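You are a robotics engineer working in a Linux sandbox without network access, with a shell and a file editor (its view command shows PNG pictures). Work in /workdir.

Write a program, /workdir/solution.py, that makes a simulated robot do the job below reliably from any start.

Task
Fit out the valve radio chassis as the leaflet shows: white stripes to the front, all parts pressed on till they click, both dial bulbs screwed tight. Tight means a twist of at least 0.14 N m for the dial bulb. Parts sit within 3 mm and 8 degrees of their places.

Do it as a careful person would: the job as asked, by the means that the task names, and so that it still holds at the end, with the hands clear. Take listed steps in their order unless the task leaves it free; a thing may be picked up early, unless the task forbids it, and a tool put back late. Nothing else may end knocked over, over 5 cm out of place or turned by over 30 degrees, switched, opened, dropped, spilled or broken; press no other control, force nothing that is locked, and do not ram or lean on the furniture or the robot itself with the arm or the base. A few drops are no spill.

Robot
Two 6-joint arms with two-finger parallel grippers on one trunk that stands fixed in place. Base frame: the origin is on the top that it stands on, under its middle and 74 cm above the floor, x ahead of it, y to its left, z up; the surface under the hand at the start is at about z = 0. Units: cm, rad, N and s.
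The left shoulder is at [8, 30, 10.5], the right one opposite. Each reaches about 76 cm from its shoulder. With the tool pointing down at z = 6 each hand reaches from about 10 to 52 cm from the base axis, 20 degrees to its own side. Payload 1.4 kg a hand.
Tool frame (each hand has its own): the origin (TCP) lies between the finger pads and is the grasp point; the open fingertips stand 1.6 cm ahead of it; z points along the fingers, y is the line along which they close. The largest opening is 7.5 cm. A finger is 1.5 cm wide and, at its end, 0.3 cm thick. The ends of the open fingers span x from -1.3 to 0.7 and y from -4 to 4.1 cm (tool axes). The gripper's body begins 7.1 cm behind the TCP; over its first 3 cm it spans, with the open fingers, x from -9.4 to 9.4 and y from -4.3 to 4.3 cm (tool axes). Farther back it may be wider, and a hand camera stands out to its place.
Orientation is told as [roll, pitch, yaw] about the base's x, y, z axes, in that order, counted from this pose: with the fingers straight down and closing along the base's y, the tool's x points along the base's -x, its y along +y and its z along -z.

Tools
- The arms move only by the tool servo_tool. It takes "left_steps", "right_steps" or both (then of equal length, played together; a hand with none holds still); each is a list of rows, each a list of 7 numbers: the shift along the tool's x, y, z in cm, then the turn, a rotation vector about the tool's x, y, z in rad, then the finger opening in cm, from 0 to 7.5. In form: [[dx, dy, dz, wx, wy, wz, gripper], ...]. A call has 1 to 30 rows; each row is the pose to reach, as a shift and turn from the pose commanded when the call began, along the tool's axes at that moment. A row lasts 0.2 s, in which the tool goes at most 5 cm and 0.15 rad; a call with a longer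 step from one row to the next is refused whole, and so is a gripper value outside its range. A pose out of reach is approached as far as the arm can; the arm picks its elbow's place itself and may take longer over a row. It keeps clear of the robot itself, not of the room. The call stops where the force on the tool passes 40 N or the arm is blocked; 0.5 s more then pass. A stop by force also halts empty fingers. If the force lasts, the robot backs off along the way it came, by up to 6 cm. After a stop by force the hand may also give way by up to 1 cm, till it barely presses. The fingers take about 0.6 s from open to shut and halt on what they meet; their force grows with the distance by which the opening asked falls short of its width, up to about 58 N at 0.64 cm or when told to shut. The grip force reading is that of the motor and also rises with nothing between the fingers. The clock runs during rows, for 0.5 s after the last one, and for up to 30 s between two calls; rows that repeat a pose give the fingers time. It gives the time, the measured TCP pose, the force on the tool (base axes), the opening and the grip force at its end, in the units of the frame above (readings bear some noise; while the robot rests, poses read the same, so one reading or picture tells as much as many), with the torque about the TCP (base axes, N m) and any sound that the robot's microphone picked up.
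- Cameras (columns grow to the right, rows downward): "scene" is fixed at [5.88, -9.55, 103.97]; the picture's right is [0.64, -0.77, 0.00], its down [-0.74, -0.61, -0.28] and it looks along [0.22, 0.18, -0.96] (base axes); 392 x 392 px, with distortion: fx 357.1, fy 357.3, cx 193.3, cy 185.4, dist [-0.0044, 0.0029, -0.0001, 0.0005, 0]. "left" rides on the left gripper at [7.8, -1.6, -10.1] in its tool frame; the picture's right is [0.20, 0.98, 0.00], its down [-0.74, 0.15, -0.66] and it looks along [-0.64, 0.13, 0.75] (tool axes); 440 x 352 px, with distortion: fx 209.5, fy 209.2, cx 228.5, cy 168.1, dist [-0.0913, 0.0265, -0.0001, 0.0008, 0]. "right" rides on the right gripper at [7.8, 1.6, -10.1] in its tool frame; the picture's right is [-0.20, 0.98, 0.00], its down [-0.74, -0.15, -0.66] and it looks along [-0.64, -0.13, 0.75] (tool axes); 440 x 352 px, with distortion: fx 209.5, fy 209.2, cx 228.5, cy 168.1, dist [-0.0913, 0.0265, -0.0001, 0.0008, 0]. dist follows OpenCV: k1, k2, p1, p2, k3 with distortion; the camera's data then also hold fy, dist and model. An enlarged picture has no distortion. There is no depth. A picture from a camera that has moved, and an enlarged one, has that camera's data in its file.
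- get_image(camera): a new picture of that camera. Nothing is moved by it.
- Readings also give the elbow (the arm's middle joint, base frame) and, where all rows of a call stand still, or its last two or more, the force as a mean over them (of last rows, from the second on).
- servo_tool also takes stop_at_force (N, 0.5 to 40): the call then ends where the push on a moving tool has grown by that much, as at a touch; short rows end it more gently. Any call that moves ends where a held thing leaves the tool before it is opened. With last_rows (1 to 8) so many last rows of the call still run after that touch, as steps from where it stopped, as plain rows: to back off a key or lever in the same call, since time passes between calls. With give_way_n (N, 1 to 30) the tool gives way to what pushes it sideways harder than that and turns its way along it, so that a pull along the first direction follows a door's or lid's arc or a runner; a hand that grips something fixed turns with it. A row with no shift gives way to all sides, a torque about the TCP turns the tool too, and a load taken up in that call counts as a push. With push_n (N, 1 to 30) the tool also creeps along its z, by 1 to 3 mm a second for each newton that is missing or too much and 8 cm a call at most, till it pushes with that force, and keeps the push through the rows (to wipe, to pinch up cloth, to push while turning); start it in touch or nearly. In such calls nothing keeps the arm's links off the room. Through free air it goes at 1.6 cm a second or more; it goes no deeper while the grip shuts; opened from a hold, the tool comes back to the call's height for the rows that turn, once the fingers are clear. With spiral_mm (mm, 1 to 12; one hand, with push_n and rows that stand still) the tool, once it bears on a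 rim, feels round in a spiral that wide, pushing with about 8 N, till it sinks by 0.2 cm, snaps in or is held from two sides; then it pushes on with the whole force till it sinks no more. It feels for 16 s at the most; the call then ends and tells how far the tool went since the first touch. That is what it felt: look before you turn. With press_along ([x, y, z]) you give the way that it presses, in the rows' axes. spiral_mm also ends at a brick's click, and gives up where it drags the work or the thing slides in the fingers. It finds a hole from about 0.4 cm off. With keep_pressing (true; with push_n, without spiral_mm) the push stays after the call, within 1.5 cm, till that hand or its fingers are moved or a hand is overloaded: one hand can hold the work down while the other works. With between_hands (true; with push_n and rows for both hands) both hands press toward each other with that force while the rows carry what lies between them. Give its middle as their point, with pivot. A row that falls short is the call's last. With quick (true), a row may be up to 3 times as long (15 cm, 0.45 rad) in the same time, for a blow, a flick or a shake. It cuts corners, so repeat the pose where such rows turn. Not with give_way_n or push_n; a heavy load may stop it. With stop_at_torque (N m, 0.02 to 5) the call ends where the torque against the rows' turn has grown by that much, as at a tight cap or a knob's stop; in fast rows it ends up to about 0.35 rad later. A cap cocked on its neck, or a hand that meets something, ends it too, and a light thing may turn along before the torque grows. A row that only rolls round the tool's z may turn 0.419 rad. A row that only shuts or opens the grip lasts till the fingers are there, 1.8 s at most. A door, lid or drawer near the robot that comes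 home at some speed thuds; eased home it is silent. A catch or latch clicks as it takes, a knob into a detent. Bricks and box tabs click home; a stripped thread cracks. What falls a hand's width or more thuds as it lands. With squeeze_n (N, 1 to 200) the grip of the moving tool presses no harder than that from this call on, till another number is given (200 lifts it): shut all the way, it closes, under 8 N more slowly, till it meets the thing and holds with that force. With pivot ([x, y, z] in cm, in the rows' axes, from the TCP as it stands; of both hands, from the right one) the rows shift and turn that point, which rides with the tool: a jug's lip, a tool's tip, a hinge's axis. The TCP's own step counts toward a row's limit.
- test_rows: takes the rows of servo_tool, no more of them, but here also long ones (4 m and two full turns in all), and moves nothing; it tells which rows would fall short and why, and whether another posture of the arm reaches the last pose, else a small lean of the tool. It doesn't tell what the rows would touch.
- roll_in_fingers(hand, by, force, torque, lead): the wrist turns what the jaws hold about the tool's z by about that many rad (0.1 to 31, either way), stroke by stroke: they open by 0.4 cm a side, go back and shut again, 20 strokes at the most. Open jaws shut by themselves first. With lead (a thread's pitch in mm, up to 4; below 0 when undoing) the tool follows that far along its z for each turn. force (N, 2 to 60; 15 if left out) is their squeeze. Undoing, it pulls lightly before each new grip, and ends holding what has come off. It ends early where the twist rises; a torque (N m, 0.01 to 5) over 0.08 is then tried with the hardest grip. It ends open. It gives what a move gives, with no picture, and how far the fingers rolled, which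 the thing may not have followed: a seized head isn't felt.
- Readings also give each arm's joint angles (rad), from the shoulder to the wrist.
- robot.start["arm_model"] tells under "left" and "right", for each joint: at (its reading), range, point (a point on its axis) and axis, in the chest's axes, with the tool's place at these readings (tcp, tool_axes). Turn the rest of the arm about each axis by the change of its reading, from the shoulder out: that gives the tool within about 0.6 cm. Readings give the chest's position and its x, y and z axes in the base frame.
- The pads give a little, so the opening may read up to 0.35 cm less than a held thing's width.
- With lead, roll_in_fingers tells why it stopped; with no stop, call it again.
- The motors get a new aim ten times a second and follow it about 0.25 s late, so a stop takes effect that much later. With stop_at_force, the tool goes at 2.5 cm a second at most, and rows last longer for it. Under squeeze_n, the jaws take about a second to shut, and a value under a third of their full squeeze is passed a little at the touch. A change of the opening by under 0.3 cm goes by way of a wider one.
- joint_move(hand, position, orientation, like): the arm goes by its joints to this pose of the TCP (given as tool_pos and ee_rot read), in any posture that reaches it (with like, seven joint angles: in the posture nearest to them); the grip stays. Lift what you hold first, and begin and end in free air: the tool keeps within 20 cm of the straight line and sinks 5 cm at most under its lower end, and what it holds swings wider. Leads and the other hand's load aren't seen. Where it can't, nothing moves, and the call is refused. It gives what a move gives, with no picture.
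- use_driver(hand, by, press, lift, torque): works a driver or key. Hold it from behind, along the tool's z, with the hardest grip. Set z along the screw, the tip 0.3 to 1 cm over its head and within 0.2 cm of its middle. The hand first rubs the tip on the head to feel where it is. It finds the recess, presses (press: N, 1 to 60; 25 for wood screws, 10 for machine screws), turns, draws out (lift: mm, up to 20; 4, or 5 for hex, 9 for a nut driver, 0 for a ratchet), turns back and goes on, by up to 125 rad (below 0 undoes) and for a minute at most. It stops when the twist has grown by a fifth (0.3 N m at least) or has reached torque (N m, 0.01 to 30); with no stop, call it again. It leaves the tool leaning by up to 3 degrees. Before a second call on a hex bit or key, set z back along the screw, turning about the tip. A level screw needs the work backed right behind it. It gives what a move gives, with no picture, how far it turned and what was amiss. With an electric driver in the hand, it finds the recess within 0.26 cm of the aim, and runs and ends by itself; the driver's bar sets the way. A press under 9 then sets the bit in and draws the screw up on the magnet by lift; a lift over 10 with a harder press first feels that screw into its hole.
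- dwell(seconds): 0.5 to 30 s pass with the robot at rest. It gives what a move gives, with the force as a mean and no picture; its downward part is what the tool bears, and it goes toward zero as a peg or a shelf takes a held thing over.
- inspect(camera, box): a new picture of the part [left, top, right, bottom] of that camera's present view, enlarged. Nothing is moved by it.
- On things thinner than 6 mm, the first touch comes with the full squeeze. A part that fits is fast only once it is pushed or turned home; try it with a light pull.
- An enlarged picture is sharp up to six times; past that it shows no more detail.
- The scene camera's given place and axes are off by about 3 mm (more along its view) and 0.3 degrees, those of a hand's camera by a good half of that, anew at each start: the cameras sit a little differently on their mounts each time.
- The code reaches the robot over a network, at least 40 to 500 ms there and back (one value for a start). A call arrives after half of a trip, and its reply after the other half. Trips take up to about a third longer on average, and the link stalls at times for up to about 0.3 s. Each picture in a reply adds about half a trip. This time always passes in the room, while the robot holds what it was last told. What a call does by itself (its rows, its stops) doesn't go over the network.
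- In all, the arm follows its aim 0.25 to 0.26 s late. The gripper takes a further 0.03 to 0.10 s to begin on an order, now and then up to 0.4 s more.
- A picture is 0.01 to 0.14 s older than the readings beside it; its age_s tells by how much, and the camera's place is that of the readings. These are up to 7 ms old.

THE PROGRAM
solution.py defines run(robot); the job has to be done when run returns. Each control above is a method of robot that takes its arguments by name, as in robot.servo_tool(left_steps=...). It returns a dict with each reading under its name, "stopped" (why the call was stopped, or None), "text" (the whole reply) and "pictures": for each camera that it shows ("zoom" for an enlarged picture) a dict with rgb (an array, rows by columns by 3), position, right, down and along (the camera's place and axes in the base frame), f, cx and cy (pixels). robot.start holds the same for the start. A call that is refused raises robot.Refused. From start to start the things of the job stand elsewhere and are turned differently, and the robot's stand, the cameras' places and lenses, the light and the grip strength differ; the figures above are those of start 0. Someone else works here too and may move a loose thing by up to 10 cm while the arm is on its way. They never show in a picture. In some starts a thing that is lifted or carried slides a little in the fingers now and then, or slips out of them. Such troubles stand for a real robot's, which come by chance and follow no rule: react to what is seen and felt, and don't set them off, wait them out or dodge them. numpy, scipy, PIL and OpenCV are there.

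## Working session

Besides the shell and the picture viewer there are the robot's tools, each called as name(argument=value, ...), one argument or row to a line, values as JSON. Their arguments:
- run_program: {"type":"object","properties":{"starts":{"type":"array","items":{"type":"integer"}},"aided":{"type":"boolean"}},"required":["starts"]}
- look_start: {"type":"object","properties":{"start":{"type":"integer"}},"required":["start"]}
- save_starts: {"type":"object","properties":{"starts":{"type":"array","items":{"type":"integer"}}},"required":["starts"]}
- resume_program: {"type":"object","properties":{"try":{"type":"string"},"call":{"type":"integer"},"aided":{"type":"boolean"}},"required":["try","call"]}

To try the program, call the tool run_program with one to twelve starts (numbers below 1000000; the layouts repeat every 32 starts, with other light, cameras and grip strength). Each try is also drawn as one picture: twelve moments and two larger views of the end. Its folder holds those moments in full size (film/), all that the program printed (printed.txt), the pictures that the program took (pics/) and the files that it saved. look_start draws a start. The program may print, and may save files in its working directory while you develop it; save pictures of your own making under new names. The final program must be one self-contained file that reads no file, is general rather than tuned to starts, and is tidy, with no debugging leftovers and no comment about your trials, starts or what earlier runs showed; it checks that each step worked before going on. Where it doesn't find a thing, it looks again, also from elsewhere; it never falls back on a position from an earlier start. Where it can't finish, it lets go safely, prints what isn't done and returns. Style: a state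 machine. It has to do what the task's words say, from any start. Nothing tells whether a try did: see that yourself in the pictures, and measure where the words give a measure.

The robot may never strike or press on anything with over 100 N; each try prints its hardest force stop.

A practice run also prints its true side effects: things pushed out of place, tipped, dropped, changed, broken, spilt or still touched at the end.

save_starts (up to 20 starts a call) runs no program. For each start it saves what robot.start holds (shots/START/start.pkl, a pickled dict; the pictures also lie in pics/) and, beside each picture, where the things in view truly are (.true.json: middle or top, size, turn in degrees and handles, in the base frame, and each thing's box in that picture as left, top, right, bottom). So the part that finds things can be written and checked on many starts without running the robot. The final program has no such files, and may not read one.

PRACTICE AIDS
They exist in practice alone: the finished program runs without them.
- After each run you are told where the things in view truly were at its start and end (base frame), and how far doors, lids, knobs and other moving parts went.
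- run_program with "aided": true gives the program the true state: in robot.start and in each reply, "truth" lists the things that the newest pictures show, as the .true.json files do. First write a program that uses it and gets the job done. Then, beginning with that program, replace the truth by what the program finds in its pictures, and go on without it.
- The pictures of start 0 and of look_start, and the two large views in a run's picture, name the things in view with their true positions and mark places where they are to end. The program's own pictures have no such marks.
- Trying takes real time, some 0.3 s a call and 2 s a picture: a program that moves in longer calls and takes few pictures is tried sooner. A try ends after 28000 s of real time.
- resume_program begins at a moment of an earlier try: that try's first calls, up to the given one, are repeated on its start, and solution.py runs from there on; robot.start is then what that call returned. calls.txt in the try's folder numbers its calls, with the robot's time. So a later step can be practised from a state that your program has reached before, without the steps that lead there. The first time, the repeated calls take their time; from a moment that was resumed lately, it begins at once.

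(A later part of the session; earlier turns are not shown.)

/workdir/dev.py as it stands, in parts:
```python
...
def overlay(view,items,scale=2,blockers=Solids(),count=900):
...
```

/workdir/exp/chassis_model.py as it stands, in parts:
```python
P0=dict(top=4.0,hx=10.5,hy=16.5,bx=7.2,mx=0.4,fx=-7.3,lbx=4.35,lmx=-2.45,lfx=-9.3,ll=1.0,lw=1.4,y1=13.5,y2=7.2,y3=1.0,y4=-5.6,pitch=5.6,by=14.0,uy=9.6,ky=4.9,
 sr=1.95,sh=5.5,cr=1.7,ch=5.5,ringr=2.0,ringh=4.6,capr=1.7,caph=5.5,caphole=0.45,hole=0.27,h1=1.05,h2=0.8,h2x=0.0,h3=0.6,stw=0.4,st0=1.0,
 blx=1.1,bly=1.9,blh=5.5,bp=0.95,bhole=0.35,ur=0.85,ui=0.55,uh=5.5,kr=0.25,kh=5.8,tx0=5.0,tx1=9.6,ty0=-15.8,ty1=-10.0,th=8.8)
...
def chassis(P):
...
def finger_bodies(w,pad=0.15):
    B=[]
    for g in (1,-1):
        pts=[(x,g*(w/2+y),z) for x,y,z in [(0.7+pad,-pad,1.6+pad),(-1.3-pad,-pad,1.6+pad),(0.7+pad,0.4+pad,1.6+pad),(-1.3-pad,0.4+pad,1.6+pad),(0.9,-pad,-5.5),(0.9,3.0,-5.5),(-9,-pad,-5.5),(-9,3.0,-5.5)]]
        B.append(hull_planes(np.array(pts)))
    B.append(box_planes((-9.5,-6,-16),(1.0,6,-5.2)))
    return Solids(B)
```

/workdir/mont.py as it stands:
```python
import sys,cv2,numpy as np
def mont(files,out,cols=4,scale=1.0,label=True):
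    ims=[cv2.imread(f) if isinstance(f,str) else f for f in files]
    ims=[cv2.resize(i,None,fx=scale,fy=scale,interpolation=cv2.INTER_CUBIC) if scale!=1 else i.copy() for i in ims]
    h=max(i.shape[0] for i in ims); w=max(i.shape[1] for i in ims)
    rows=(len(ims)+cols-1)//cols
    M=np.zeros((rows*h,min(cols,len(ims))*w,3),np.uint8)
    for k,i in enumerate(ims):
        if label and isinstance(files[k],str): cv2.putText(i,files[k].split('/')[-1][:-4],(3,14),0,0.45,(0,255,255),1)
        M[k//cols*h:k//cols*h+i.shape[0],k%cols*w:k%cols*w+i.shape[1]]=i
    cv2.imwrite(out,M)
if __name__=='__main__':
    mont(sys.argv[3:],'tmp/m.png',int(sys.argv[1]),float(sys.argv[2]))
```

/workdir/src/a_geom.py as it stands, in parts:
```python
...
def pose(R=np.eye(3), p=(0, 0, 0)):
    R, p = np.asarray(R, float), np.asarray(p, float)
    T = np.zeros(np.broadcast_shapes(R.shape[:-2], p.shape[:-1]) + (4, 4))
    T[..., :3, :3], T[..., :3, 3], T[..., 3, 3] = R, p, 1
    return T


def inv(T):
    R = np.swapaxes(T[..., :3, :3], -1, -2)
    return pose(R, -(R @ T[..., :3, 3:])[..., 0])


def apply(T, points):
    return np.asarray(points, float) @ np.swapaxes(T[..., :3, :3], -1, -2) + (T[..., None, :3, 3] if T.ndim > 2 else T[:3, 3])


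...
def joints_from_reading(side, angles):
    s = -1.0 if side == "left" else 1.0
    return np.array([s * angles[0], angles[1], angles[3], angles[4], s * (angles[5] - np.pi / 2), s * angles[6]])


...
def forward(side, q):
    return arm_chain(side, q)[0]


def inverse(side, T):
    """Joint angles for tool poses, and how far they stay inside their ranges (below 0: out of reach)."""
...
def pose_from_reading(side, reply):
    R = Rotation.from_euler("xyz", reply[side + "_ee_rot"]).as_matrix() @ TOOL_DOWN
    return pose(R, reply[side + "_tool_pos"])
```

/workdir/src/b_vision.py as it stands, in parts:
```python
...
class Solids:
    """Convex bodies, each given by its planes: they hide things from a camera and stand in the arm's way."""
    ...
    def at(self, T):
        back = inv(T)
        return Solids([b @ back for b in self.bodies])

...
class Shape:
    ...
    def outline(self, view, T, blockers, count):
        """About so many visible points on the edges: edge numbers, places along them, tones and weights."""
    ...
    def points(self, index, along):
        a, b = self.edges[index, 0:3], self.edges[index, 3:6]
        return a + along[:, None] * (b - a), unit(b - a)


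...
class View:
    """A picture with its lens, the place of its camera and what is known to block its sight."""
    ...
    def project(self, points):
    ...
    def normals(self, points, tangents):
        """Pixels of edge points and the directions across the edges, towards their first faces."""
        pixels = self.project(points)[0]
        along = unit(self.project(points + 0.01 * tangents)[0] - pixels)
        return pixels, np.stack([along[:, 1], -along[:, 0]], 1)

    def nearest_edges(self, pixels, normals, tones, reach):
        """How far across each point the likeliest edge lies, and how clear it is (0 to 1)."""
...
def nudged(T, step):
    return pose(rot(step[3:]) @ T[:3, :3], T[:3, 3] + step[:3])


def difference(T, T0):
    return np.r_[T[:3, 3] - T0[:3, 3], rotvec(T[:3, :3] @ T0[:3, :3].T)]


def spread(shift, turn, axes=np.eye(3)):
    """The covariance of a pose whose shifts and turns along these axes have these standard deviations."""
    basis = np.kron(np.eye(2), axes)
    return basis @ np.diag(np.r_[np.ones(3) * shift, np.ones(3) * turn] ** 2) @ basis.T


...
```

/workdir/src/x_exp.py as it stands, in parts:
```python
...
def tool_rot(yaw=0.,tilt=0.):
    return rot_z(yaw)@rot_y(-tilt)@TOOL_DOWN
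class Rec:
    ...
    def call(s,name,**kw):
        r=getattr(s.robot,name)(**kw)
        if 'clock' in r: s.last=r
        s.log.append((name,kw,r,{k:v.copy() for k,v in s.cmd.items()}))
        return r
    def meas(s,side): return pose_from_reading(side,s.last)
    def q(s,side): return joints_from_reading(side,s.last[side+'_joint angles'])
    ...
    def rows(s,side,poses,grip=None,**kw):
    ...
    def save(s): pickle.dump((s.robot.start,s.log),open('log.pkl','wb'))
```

View /workdir/tmp/m.png

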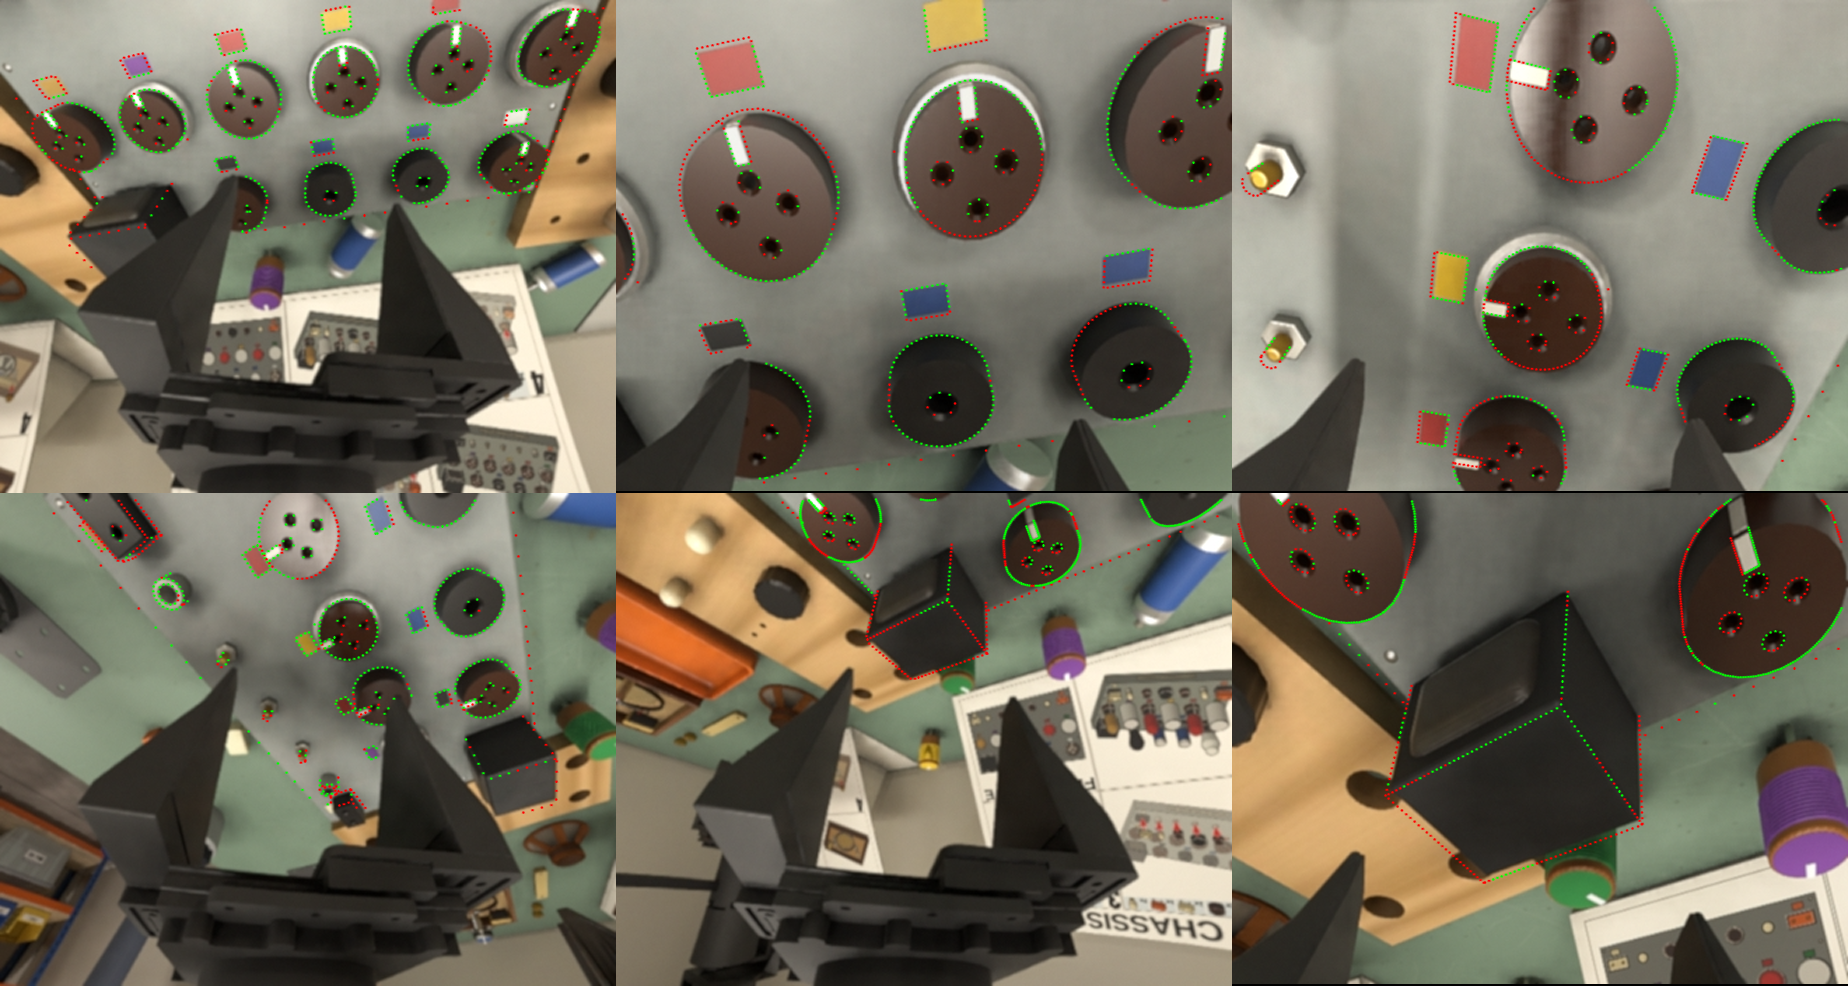

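```bash
cd /workdir; cat >> dev.py <<'EOF'
def bundle(build,P,free,groups,reaches=(6,4,3,3,2,2),blockers=Solids(),count=700,psig=0.5,lens=False):
    """groups: list of dict(T=,views=[..],prior=cov,mean=); refines shape parameters and poses together."""
    P=dict(P); P0=dict(P); L=np.zeros(5 if lens else 0)
    def setlens(v,L):
        if not lens: return
        if not hasattr(v,'base'): v.base=(v.focal.copy(),v.centre.copy(),v.dist.copy())
        z=not v.base[2].any()
        v.focal=v.base[0]*(1+L[0]*1e-2*(not z)); v.centre=v.base[1]+(L[1:3] if z else L[3:5])
    for reach in reaches:
        S=build(P); D=[build({**P,k:P[k]+1e-3}) for k in free]
        n=len(free)+len(L); H=np.eye(n)/psig**2; g=np.r_[[(P0[k]-P[k]) for k in free],-L]/psig**2; keep=[]; sc=[]
        for G in groups:
            T=G['T']; St=np.linalg.inv(G['prior']); A=St.copy(); b=-St@difference(T,G['mean']); B=np.zeros((6,n)); C=np.zeros((n,n)); c=np.zeros(n); s=0;tot=1e-9
            for v in G['views']:
                setlens(v,L)
                i,a,t,w=S.outline(v,T,blockers,count)
                if len(i)<10: continue
                l,tg=S.points(i,a); X=apply(T,l); px,nr=v.normals(X,tg@T[:3,:3].T); o,cl=v.nearest_edges(px,nr,t,reach)
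                sl=((v.project(X+0.001*np.eye(3)[:,None])[0]-px)*nr).sum(2).T*1000
                Jp=np.hstack([sl,np.cross(X-T[:3,3],sl)])
                Jm=[(((d.points(i,a)[0]-l)@T[:3,:3].T)*sl).sum(1)*1000 for d in D]
                for k in range(len(L)):
                    setlens(v,L+1e-3*np.eye(5)[k]); Jm.append(((v.project(X)[0]-px)*nr).sum(1)*1000)
                setlens(v,L); Jm=np.array(Jm).T
                wd=max(0.4*reach,0.6); W=cl/(1+(o/wd)**2)**2/(6*wd*wd)
                A+=Jp.T@(Jp*W[:,None]); b+=Jp.T@(W*o); B+=Jp.T@(Jm*W[:,None]); C+=Jm.T@(Jm*W[:,None]); c+=Jm.T@(W*o)
                s+=(cl*np.exp(-.5*(o/.9)**2)).sum(); tot+=len(o)
            Ai=np.linalg.inv(A); H+=C-B.T@Ai@B; g+=c-B.T@Ai@b; keep.append((Ai,B,b)); sc.append(s/tot); G['score']=s/tot; G['info']=A-St
        x=np.linalg.solve(H,g)
        for k,d in zip(free,x): P[k]+=d
        L=L+x[len(free):]
        for G,(Ai,B,b) in zip(groups,keep): G['T']=nudged(G['T'],Ai@(b-B@x))
    sd=np.sqrt(np.diag(np.linalg.inv(H)))
    print('score %.3f'%np.mean(sc),' '.join(f'{k}={P[k]:.3f}({s*100:.1f})' for k,s in zip(free,sd)),L)
    return P
EOF
cat > exp/t2.py <<'EOF'
exec(open('/workdir/dev.py').read()); exec(open('/workdir/exp/chassis_model.py').read())
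data=pickle.load(open('tmp/ba0.pkl','rb')); G=[]
for a,b in zip(data[::2],data[1::2]):
    if a[3]<0.4: continue
    tool=pose_from_reading('left',a[1]['read']); bl=finger_bodies(7.5).at(tool)
    v1=View(a[1]['pic'],None,bl); v2=View(b[1]['pic'],v1.camera,bl)
    G.append(dict(T=a[2],mean=a[4],views=[v1,v2],prior=spread(3,0.2),run=a[0],read=a[1]['read']))
P=bundle(chassis,P0,[k for k in P0 if k not in('top','pitch','bx')],G,reaches=(8,8,6,6,4,4,3,3,2,2,2),lens=True)
S=chassis(P)
pickle.dump((P,[(g['run'],g['read'],g['views'][0].camera,g['T'],g['mean'],g['score'],g['info']) for g in G]),open('tmp/ba1.pkl','wb'))
mont([overlay(G[k]['views'][1],[(S,G[k]['T'])],1.4) for k in (1,4,5,10,12,8)],'tmp/m.png',3)
EOF
time python3 exp/t2.py
```

```text
score 0.684 hx=10.365(1.0) hy=16.403(1.0) mx=0.396(0.5) fx=-7.309(0.9) lbx=4.350(0.4) lmx=-2.451(0.6) lfx=-9.258(1.3) ll=0.899(0.3) lw=1.399(0.4) y1=13.503(0.7) y2=7.199(0.4) y3=0.998(0.4) y4=-5.602(0.5) by=14.004(1.0) uy=9.597(0.9) ky=4.900(1.1) sr=1.888(0.2) sh=5.698(0.6) cr=1.738(0.3) ch=5.699(0.8) ringr=1.875(1.0) ringh=4.863(1.1) capr=1.691(0.2) caph=5.700(0.9) caphole=0.554(0.5) hole=0.288(0.2) h1=0.983(0.6) h2=0.800(0.4) h2x=0.007(0.5) h3=0.648(0.6) stw=0.338(0.5) st0=1.086(0.6) blx=0.932(0.6) bly=1.717(1.0) blh=5.608(1.9) bp=0.958(2.0) bhole=0.343(1.5) ur=0.805(0.4) ui=0.541(0.6) uh=5.596(1.9) kr=0.282(0.7) kh=5.366(3.3) tx0=5.060(2.2) tx1=10.064(4.9) ty0=-15.464(4.7) ty1=-10.207(2.4) th=8.476(2.9) [-0.104 -0.237  0.436 -0.391 -0.223]
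real	0m32.499s
user	0m43.083s
sys	0m0.863s
```

View /workdir/tmp/m.png

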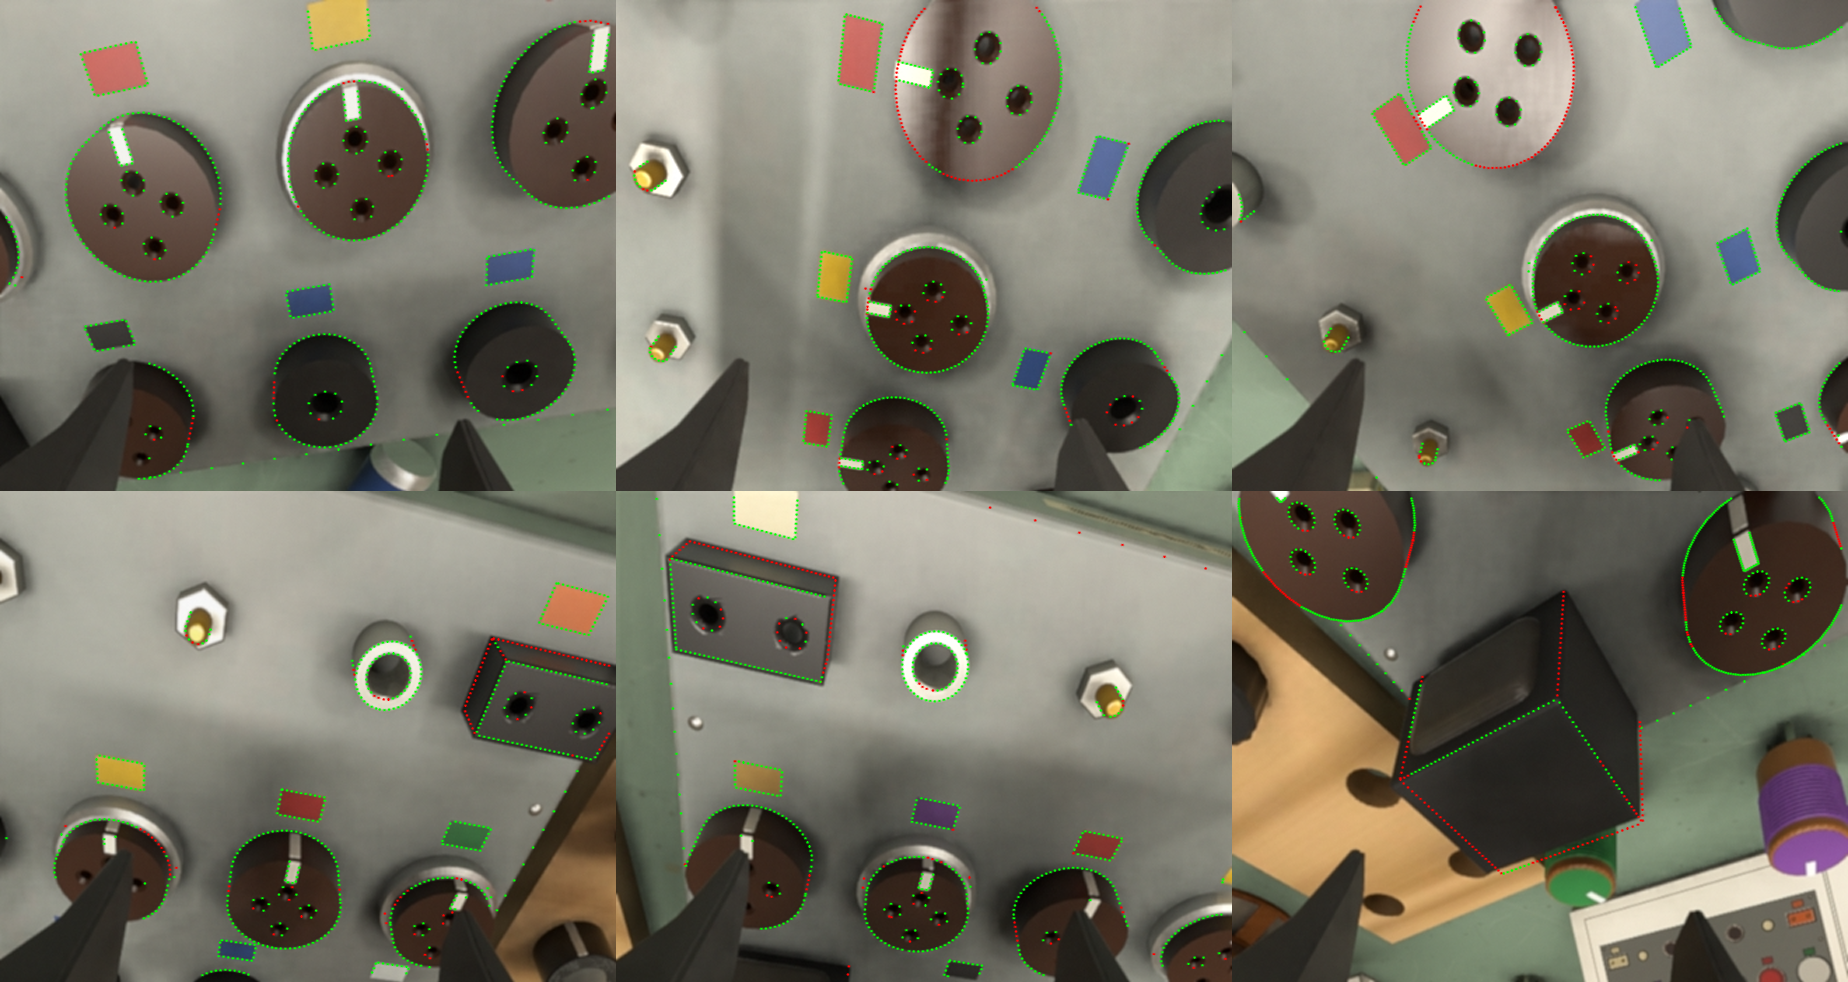

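```bash
cd /workdir; cat > exp/t3.py <<'EOF'
exec(open('/workdir/dev.py').read())
P,D=pickle.load(open('tmp/ba1.pkl','rb'))
for run,read,cam,T,T0,sc,info in D:
    tool=pose_from_reading('left',read); q=joints_from_reading('left',read['left_joint angles'])
    true=T0@inv(T)@tool
    qt=inverse('left',true)[0]
    print(run[-2:],'%.2f'%sc,q.round(2),((qt-q)*1000).round(0),difference(true,tool)[:3].round(2),np.degrees(difference(true,tool)[3:]).round(1))
EOF
python3 exp/t3.py
```

```text
t5 0.74 [-0.3   0.25  1.57  1.32 -0.01 -0.29] [ -1.   7.  -9.  12. -18. -13.] [-0.    0.25 -0.02] [1.2 0.4 0.6]
t5 0.71 [-0.55  0.39  1.36  1.38 -0.   -0.16] [  6.   8.  -7.  13. -21. -12.] [ 0.15  0.45 -0.04] [1.4 0.1 1. ]
t5 0.64 [-0.75  0.63  1.01  1.5  -0.    0.04] [  6.  13. -16.  18. -21. -14.] [ 0.25  0.43 -0.1 ] [ 1.5 -0.2  1. ]
t5 0.69 [-0.42  0.19  1.64  1.32 -0.   -1.21] [ -0.   6.  -4.  16. -15. -12.] [-0.12  0.3  -0.14] [1.2 0.5 0.6]
t5 0.67 [-0.71  0.17  1.67  1.31 -0.    0.89] [  3.  13.  -8.  11. -21. -15.] [ 0.21  0.36 -0.03] [ 1.4 -0.2  1. ]
t5 0.63 [-0.78  0.    1.84  1.3  -0.    1.51] [  2.  11.  -7.   8. -19. -16.] [ 0.21  0.33 -0.04] [ 1.3 -0.3  1. ]
t5 0.73 [-0.29 -0.03  1.78  1.03 -0.11 -0.26] [  1.   6.  -2.  14. -10. -11.] [-0.21  0.22 -0.17] [0.6 0.8 0.8]
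t5 0.67 [-0.59  0.13  1.6   1.03 -0.08 -0.19] [  3.   4.   1.  13. -18. -12.] [-0.05  0.52 -0.2 ] [1.2 0.4 1.2]
t5 0.50 [-0.78  0.38  1.28  1.08 -0.    0.  ] [  6.   7.  -3.  18. -18.  -7.] [ 0.12  0.61 -0.29] [1.4 0.3 1.2]
t5 0.59 [-0.58 -0.14  1.85  0.75 -0.11 -0.13] [ -0.  -4.  14.   5. -15.  -7.] [-0.23  0.36 -0.39] [0.7 0.4 0.7]
t5 0.64 [-0.42 -0.11  1.93  1.22 -0.05 -0.41] [ -0.   9.  -5.  12. -19. -10.] [-0.04  0.34 -0.07] [1.2 0.4 0.7]
t5 0.62 [-0.71  0.08  1.74  1.24 -0.05 -0.71] [  8.   6.  -2.  14. -17.  -8.] [ 0.1   0.53 -0.14] [1.4 0.2 1. ]
t5 0.60 [-0.88  0.31  1.47  1.3  -0.06 -0.88] [  6.   3.   3.  14. -18.  -8.] [ 0.16  0.56 -0.22] [ 1.5 -0.1  1. ]
t9 0.77 [-0.3   0.25  1.57  1.32 -0.01 -0.3 ] [-10. -43.  52. -55.   8. -10.] [-0.13 -0.43 -0.14] [-1.2 -2.3  0. ]
t9 0.75 [-0.55  0.39  1.38  1.37 -0.   -0.15] [-10. -38.  54. -59.   5. -17.] [-0.15 -0.5  -0.2 ] [-1.6 -2.   0.4]
t9 0.66 [-0.75  0.63  1.01  1.49 -0.    0.04] [-13. -44.  75. -70.   6. -21.] [-0.35 -0.61 -0.28] [-1.9 -1.5  0.4]
t9 0.73 [-0.42  0.18  1.65  1.32 -0.   -1.21] [ -9. -37.  46. -53.   9.  -9.] [-0.12 -0.45 -0.04] [-1.6 -2.1  0. ]
t9 0.71 [-0.7   0.17  1.67  1.32 -0.    0.89] [-21. -37.  44. -51.   4. -29.] [-0.45 -0.58 -0.2 ] [-1.8 -1.7  0.4]
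t9 0.66 [-0.79  0.    1.84  1.3  -0.    1.5 ] [-28. -36.  40. -47.   3. -35.] [-0.57 -0.57 -0.11] [-1.9 -1.6  0.4]
t9 0.75 [-0.29 -0.04  1.78  1.03 -0.1  -0.25] [ -9. -41.  37. -38.   9.  -8.] [-0.2  -0.44  0.23] [-1.3 -2.2 -0.3]
t9 0.70 [-0.6   0.13  1.6   1.04 -0.09 -0.19] [-14. -37.  43. -45.  -3. -18.] [-0.34 -0.46  0.2 ] [-1.6 -1.8  0.1]
t9 0.62 [-0.58 -0.14  1.85  0.76 -0.11 -0.13] [-26. -43.  37. -36. -10. -15.] [-0.62 -0.57  0.45] [-1.5 -2.  -0.5]
t9 0.68 [-0.42 -0.11  1.93  1.22 -0.05 -0.4 ] [-18. -38.  34. -39.   5. -17.] [-0.16 -0.55 -0.05] [-1.5 -2.1 -0. ]
t9 0.67 [-0.72  0.08  1.75  1.23 -0.06 -0.71] [-17. -31.  35. -44.   8. -23.] [-0.28 -0.64 -0.08] [-2.  -1.4  0.3]
t9 0.66 [-0.89  0.31  1.47  1.29 -0.07 -0.88] [-17. -26.  38. -52.   5. -23.] [-0.38 -0.73 -0.11] [-2.1 -1.1  0.3]
22 0.76 [-0.3   0.24  1.57  1.32 -0.01 -0.29] [  9. -34.  36. -30.  24. -24.] [-0.27 -0.17  0.03] [-1.8 -1.   1.8]
22 0.70 [-0.55  0.39  1.37  1.38 -0.   -0.16] [  9. -35.  47. -39.  18. -30.] [-0.24 -0.02 -0.03] [-1.7 -0.8  2.2]
22 0.65 [-0.75  0.62  1.01  1.5  -0.    0.04] [  8. -42.  69. -51.  19. -31.] [-0.29  0.02 -0.13] [-1.7 -0.3  2.2]
22 0.72 [-0.42  0.19  1.65  1.32 -0.   -1.21] [  1. -31.  33. -23.  23. -29.] [-0.28 -0.29  0.12] [-1.7 -0.5  1.8]
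22 0.71 [-0.7   0.17  1.66  1.31 -0.    0.89] [  9. -23.  27. -25.  24. -31.] [-0.28 -0.03 -0.15] [-1.8 -0.1  2.2]
22 0.64 [-0.78  0.01  1.84  1.3  -0.    1.5 ] [  7. -19.  20. -22.  25. -33.] [-0.27 -0.07 -0.1 ] [-1.9  0.1  2.3]
22 0.77 [-0.29 -0.04  1.79  1.03 -0.1  -0.25] [  9. -32.  28. -17.  28. -20.] [-0.41 -0.18  0.1 ] [-2.3 -0.6  1. ]
22 0.67 [-0.6   0.13  1.6   1.03 -0.08 -0.2 ] [  9. -31.  37. -23.  24. -25.] [-0.4   0.06  0.04] [-2.1  0.1  1.4]
22 0.75 [-0.42 -0.11  1.93  1.22 -0.05 -0.4 ] [  6. -32.  26. -17.  23. -25.] [-0.35 -0.22  0.07] [-2.  -0.7  1.6]
22 0.75 [-0.72  0.09  1.74  1.23 -0.06 -0.71] [  2. -29.  33. -22.  20. -35.] [-0.43 -0.17 -0.01] [-1.8  0.1  2. ]
22 0.73 [-0.88  0.32  1.46  1.3  -0.07 -0.88] [ -1. -26.  38. -30.  20. -37.] [-0.43 -0.19 -0.09] [-1.7  0.4  2. ]
```

```bash
cd /workdir; cat >> src/x_exp.py <<'EOF'
def zoom_on(R,cam,X,size):
    p=R.robot.start['pictures'][cam]
    v=View(p)
    if cam!='scene': v.camera=R.meas(cam)@inv(pose_from_reading(cam,R.robot.start))@v.camera
    uv,d=v.project(np.array(X,float)); h=size/2/d*v.focal[0]
    return R.call('inspect',camera=cam,box=[int(max(uv[0]-h,0)),int(max(uv[1]-h,0)),int(min(uv[0]+h,v.size[0])),int(min(uv[1]+h,v.size[1]))])
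def jgo(R,side,T,step=0.07,**kw):
    q1=inverse(side,R.cmd[side])[0]; q2,m=inverse(side,T)
    if m<0: print('unreachable',T[:3,3],q2); return False
    n=int(np.abs(q2-q1).max()/step*1.5)+1
    R.rows(side,list(forward(side,q1+(q2-q1)*np.arange(1,n+1)[:,None]/n)),**kw); return True
EOF
cat > exp/e2.py <<'EOF'
def run(robot):
    R=Rec(robot)
    try:
        th={}
        for t in robot.start['truth']: th.setdefault(t['name'],[]).append(t['centre'])
        if robot.start['pictures']['scene']['position'][2]<50:
            for n,s in (('red valve',11),('gold valve',11),('black valve',12),('clear glass valve',12),('screening can',9)): zoom_on(R,'scene',th[n][-1 if n!='red valve' else 0],s)
            jgo(R,'left',pose(tool_rot(-0.8,0.5),[40,12,19])); jgo(R,'left',pose(tool_rot(-0.6,0.2),[47,1,11]))
            zoom_on(R,'left',th['purple coil'][0],8);zoom_on(R,'left',th['blue capacitor'][1],10)
            jgo(R,'left',pose(tool_rot(-1.4,0.1),[45,18,11])); zoom_on(R,'left',th['blue capacitor'][0],10)
            jgo(R,'right',pose(tool_rot(0.5,0.5),[32,-16,14]));jgo(R,'right',pose(tool_rot(0.5,0.6),[29,-12,8]))
            zoom_on(R,'right',th['dial bulb'][0],5)
            zoom_on(R,'right',th['brown fluted knob'][0],5)
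        else:
            jgo(R,'right',pose(tool_rot(0.9,0.3),[22,-10,15])); jgo(R,'right',pose(tool_rot(1.4,0.0),[13,7,9]))
            R.call('get_image',camera='right')
            for X in ([14.5,6,1],[6.5,9,1]): zoom_on(R,'right',X,7); zoom_on(R,'scene',X,10)
            jgo(R,'right',pose(tool_rot(0.9,0.3),[22,-10,15]));jgo(R,'right',pose(tool_rot(0.6,0.6),[42,-7,10]))
            zoom_on(R,'right',th['green coil'][0],8);zoom_on(R,'right',[32.5,-10.5,3],7)
    finally:
        R.save()
EOF
cat src/a_geom.py src/b_vision.py src/x_exp.py exp/e2.py > solution.py
```

```text
(no output)
```

run_program(
  starts=[30,5],
  aided=true,
)

```text
start 30: the program ran to its end; ended at 15 s after 14 calls; force stops 0; side effects: none; picture: runs/007_start30/film.png
truly, at the start (base frame, cm): valve radio chassis middle [30.0, 12.0, 4.4], turned -90.0 degrees; red valve middle [26.5, 40.8, 5.8], turned -68.0 degrees; red valve middle [26.8, 33.8, 5.8], turned -113.0 degrees; gold valve middle [32.9, 41.1, 5.8], turned -103.0 degrees; clear glass valve middle [33.2, 34.1, 6.2], turned -58.0 degrees; black valve middle [39.3, 41.3, 6.0], turned -118.0 degrees; green coil middle [58.7, -14.2, 3.1], turned 32.0 degrees; purple coil middle [49.3, -4.6, 1.5], turned 174.0 degrees; screening can middle [45.7, 41.6, 5.6], turned -88.0 degrees; screening can middle [20.1, 40.6, 5.6], turned -88.0 degrees; screening can middle [20.4, 33.6, 5.6], turned -88.0 degrees; blue capacitor middle [44.1, 22.3, 1.5], turned -177.0 degrees; blue capacitor middle [50.9, 5.9, 1.5], turned -154.0 degrees; dial bulb middle [28.5, -11.0, 2.7], turned -89.0 degrees; dial bulb middle [28.6, -18.0, 2.7], turned -89.0 degrees; brown fluted knob middle [32.9, -19.3, 3.0],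 turned 44.0 degrees
truly, at the end (base frame, cm): valve radio chassis middle [30.0, 12.0, 4.4], turned -90.0 degrees; red valve middle [26.5, 40.8, 5.8], turned -68.0 degrees; red valve middle [26.8, 33.8, 5.8], turned -113.0 degrees; gold valve middle [32.9, 41.1, 5.8], turned -103.0 degrees; clear glass valve middle [33.2, 34.1, 6.2], turned -58.0 degrees; black valve middle [39.3, 41.3, 6.0], turned -118.0 degrees; green coil middle [58.7, -14.2, 3.1], turned 32.0 degrees; purple coil middle [49.3, -4.6, 1.5], turned 174.0 degrees; screening can middle [45.7, 41.6, 5.6], turned -88.0 degrees; screening can middle [20.1, 40.6, 5.6], turned -88.0 degrees; screening can middle [20.4, 33.6, 5.6], turned -88.0 degrees; blue capacitor middle [44.1, 22.3, 1.5], turned -177.0 degrees; blue capacitor middle [50.9, 5.9, 1.5], turned -154.0 degrees; dial bulb middle [28.5, -11.0, 2.7], turned -89.0 degrees; dial bulb middle [28.6, -18.0, 2.7], turned -89.0 degrees; brown fluted knob middle [32.9, -19.3, 3.0], turned 44.0 degrees
unreachable [47.  1. 11.] [-0.615  1.09   0.24   1.612 -0.003 -0.015]

start 5: the program crashed; ended at 18 s after 11 calls; force stops 0; side effects: vc chassis is still touched; picture: runs/007_start5/film.png
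truly, at the start (base frame, cm): valve radio chassis middle [30.0, 12.0, 4.4], turned -90.0 degrees; red valve middle [27.0, 40.7, 5.8], turned -71.0 degrees; red valve middle [26.9, 33.7, 5.8], turned -116.0 degrees; gold valve middle [33.4, 40.7, 5.8], turned -106.0 degrees; clear glass valve middle [33.3, 33.7, 6.2], turned -61.0 degrees; black valve middle [39.8, 40.6, 6.0], turned -121.0 degrees; green coil middle [45.1, -3.3, 3.1], turned 108.0 degrees; yellow coil middle [61.1, -17.1, 3.1], turned 55.0 degrees; purple coil middle [47.4, 5.5, 3.1], turned 80.0 degrees; screening can middle [46.2, 40.5, 5.6], turned -91.0 degrees; screening can middle [20.6, 40.8, 5.6], turned -91.0 degrees; screening can middle [20.5, 33.8, 5.6], turned -91.0 degrees; blue capacitor middle [55.0, 37.6, 1.5], turned -141.0 degrees; blue capacitor middle [46.8, 13.8, 1.5], turned -123.0 degrees; dial bulb middle [26.4, -11.6, 2.7], turned -85.0 degrees; dial bulb middle [27.0, -18.6, 2.7], turned -85.0 degrees
truly, at the end (base frame, cm): valve radio chassis middle [30.0, 12.0, 4.4], turned -90.0 degrees; red valve middle [27.0, 40.7, 5.8], turned -71.0 degrees; red valve middle [26.9, 33.7, 5.8], turned -116.0 degrees; gold valve middle [33.4, 40.7, 5.8], turned -106.0 degrees; clear glass valve middle [33.3, 33.7, 6.2], turned -61.0 degrees; black valve middle [39.8, 40.6, 6.0], turned -121.0 degrees; green coil middle [45.1, -3.3, 3.1], turned 108.0 degrees; yellow coil middle [61.1, -17.1, 3.1], turned 55.0 degrees; purple coil middle [47.4, 5.5, 3.1], turned 80.0 degrees; screening can middle [46.2, 40.5, 5.6], turned -91.0 degrees; screening can middle [20.6, 40.8, 5.6], turned -91.0 degrees; screening can middle [20.5, 33.8, 5.6], turned -91.0 degrees; blue capacitor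 middle [55.0, 37.6, 1.5], turned -141.0 degrees; blue capacitor middle [46.8, 13.8, 1.5], turned -123.0 degrees; dial bulb middle [26.4, -11.6, 2.7], turned -85.0 degrees; dial bulb middle [27.0, -18.6, 2.7], turned -85.0 degrees
Traceback (most recent call last):
  File "solution.py", line 539, in run
    zoom_on(R,'right',th['green coil'][0],8);zoom_on(R,'right',[32.5,-10.5,3],7)
                                             ~~~~~~~^^^^^^^^^^^^^^^^^^^^^^^^^^^^
  File "solution.py", line 515, in zoom_on
    return R.call('inspect',camera=cam,box=[int(max(uv[0]-h,0)),int(max(uv[1]-h,0)),int(min(uv[0]+h,v.size[0])),int(min(uv[1]+h,v.size[1]))])
           ~~~~~~^^^^^^^^^^^^^^^^^^^^^^^^^^^^^^^^^^^^^^^^^^^^^^^^^^^^^^^^^^^^^^^^^^^^^^^^^^^^^^^^^^^^^^^^^^^^^^^^^^^^^^^^^^^^^^^^^^^^^^^^^^^^
  File "solution.py", line 487, in call
    r=getattr(s.robot,name)(**kw)
Refused: -25 is not a number from 0 to 352
```

```bash
cd /workdir; python3 mont.py 5 0.9 runs/007_start30/pics/*zoom.png runs/007_start5/pics/*zoom.png
```

```text
(no output)
```

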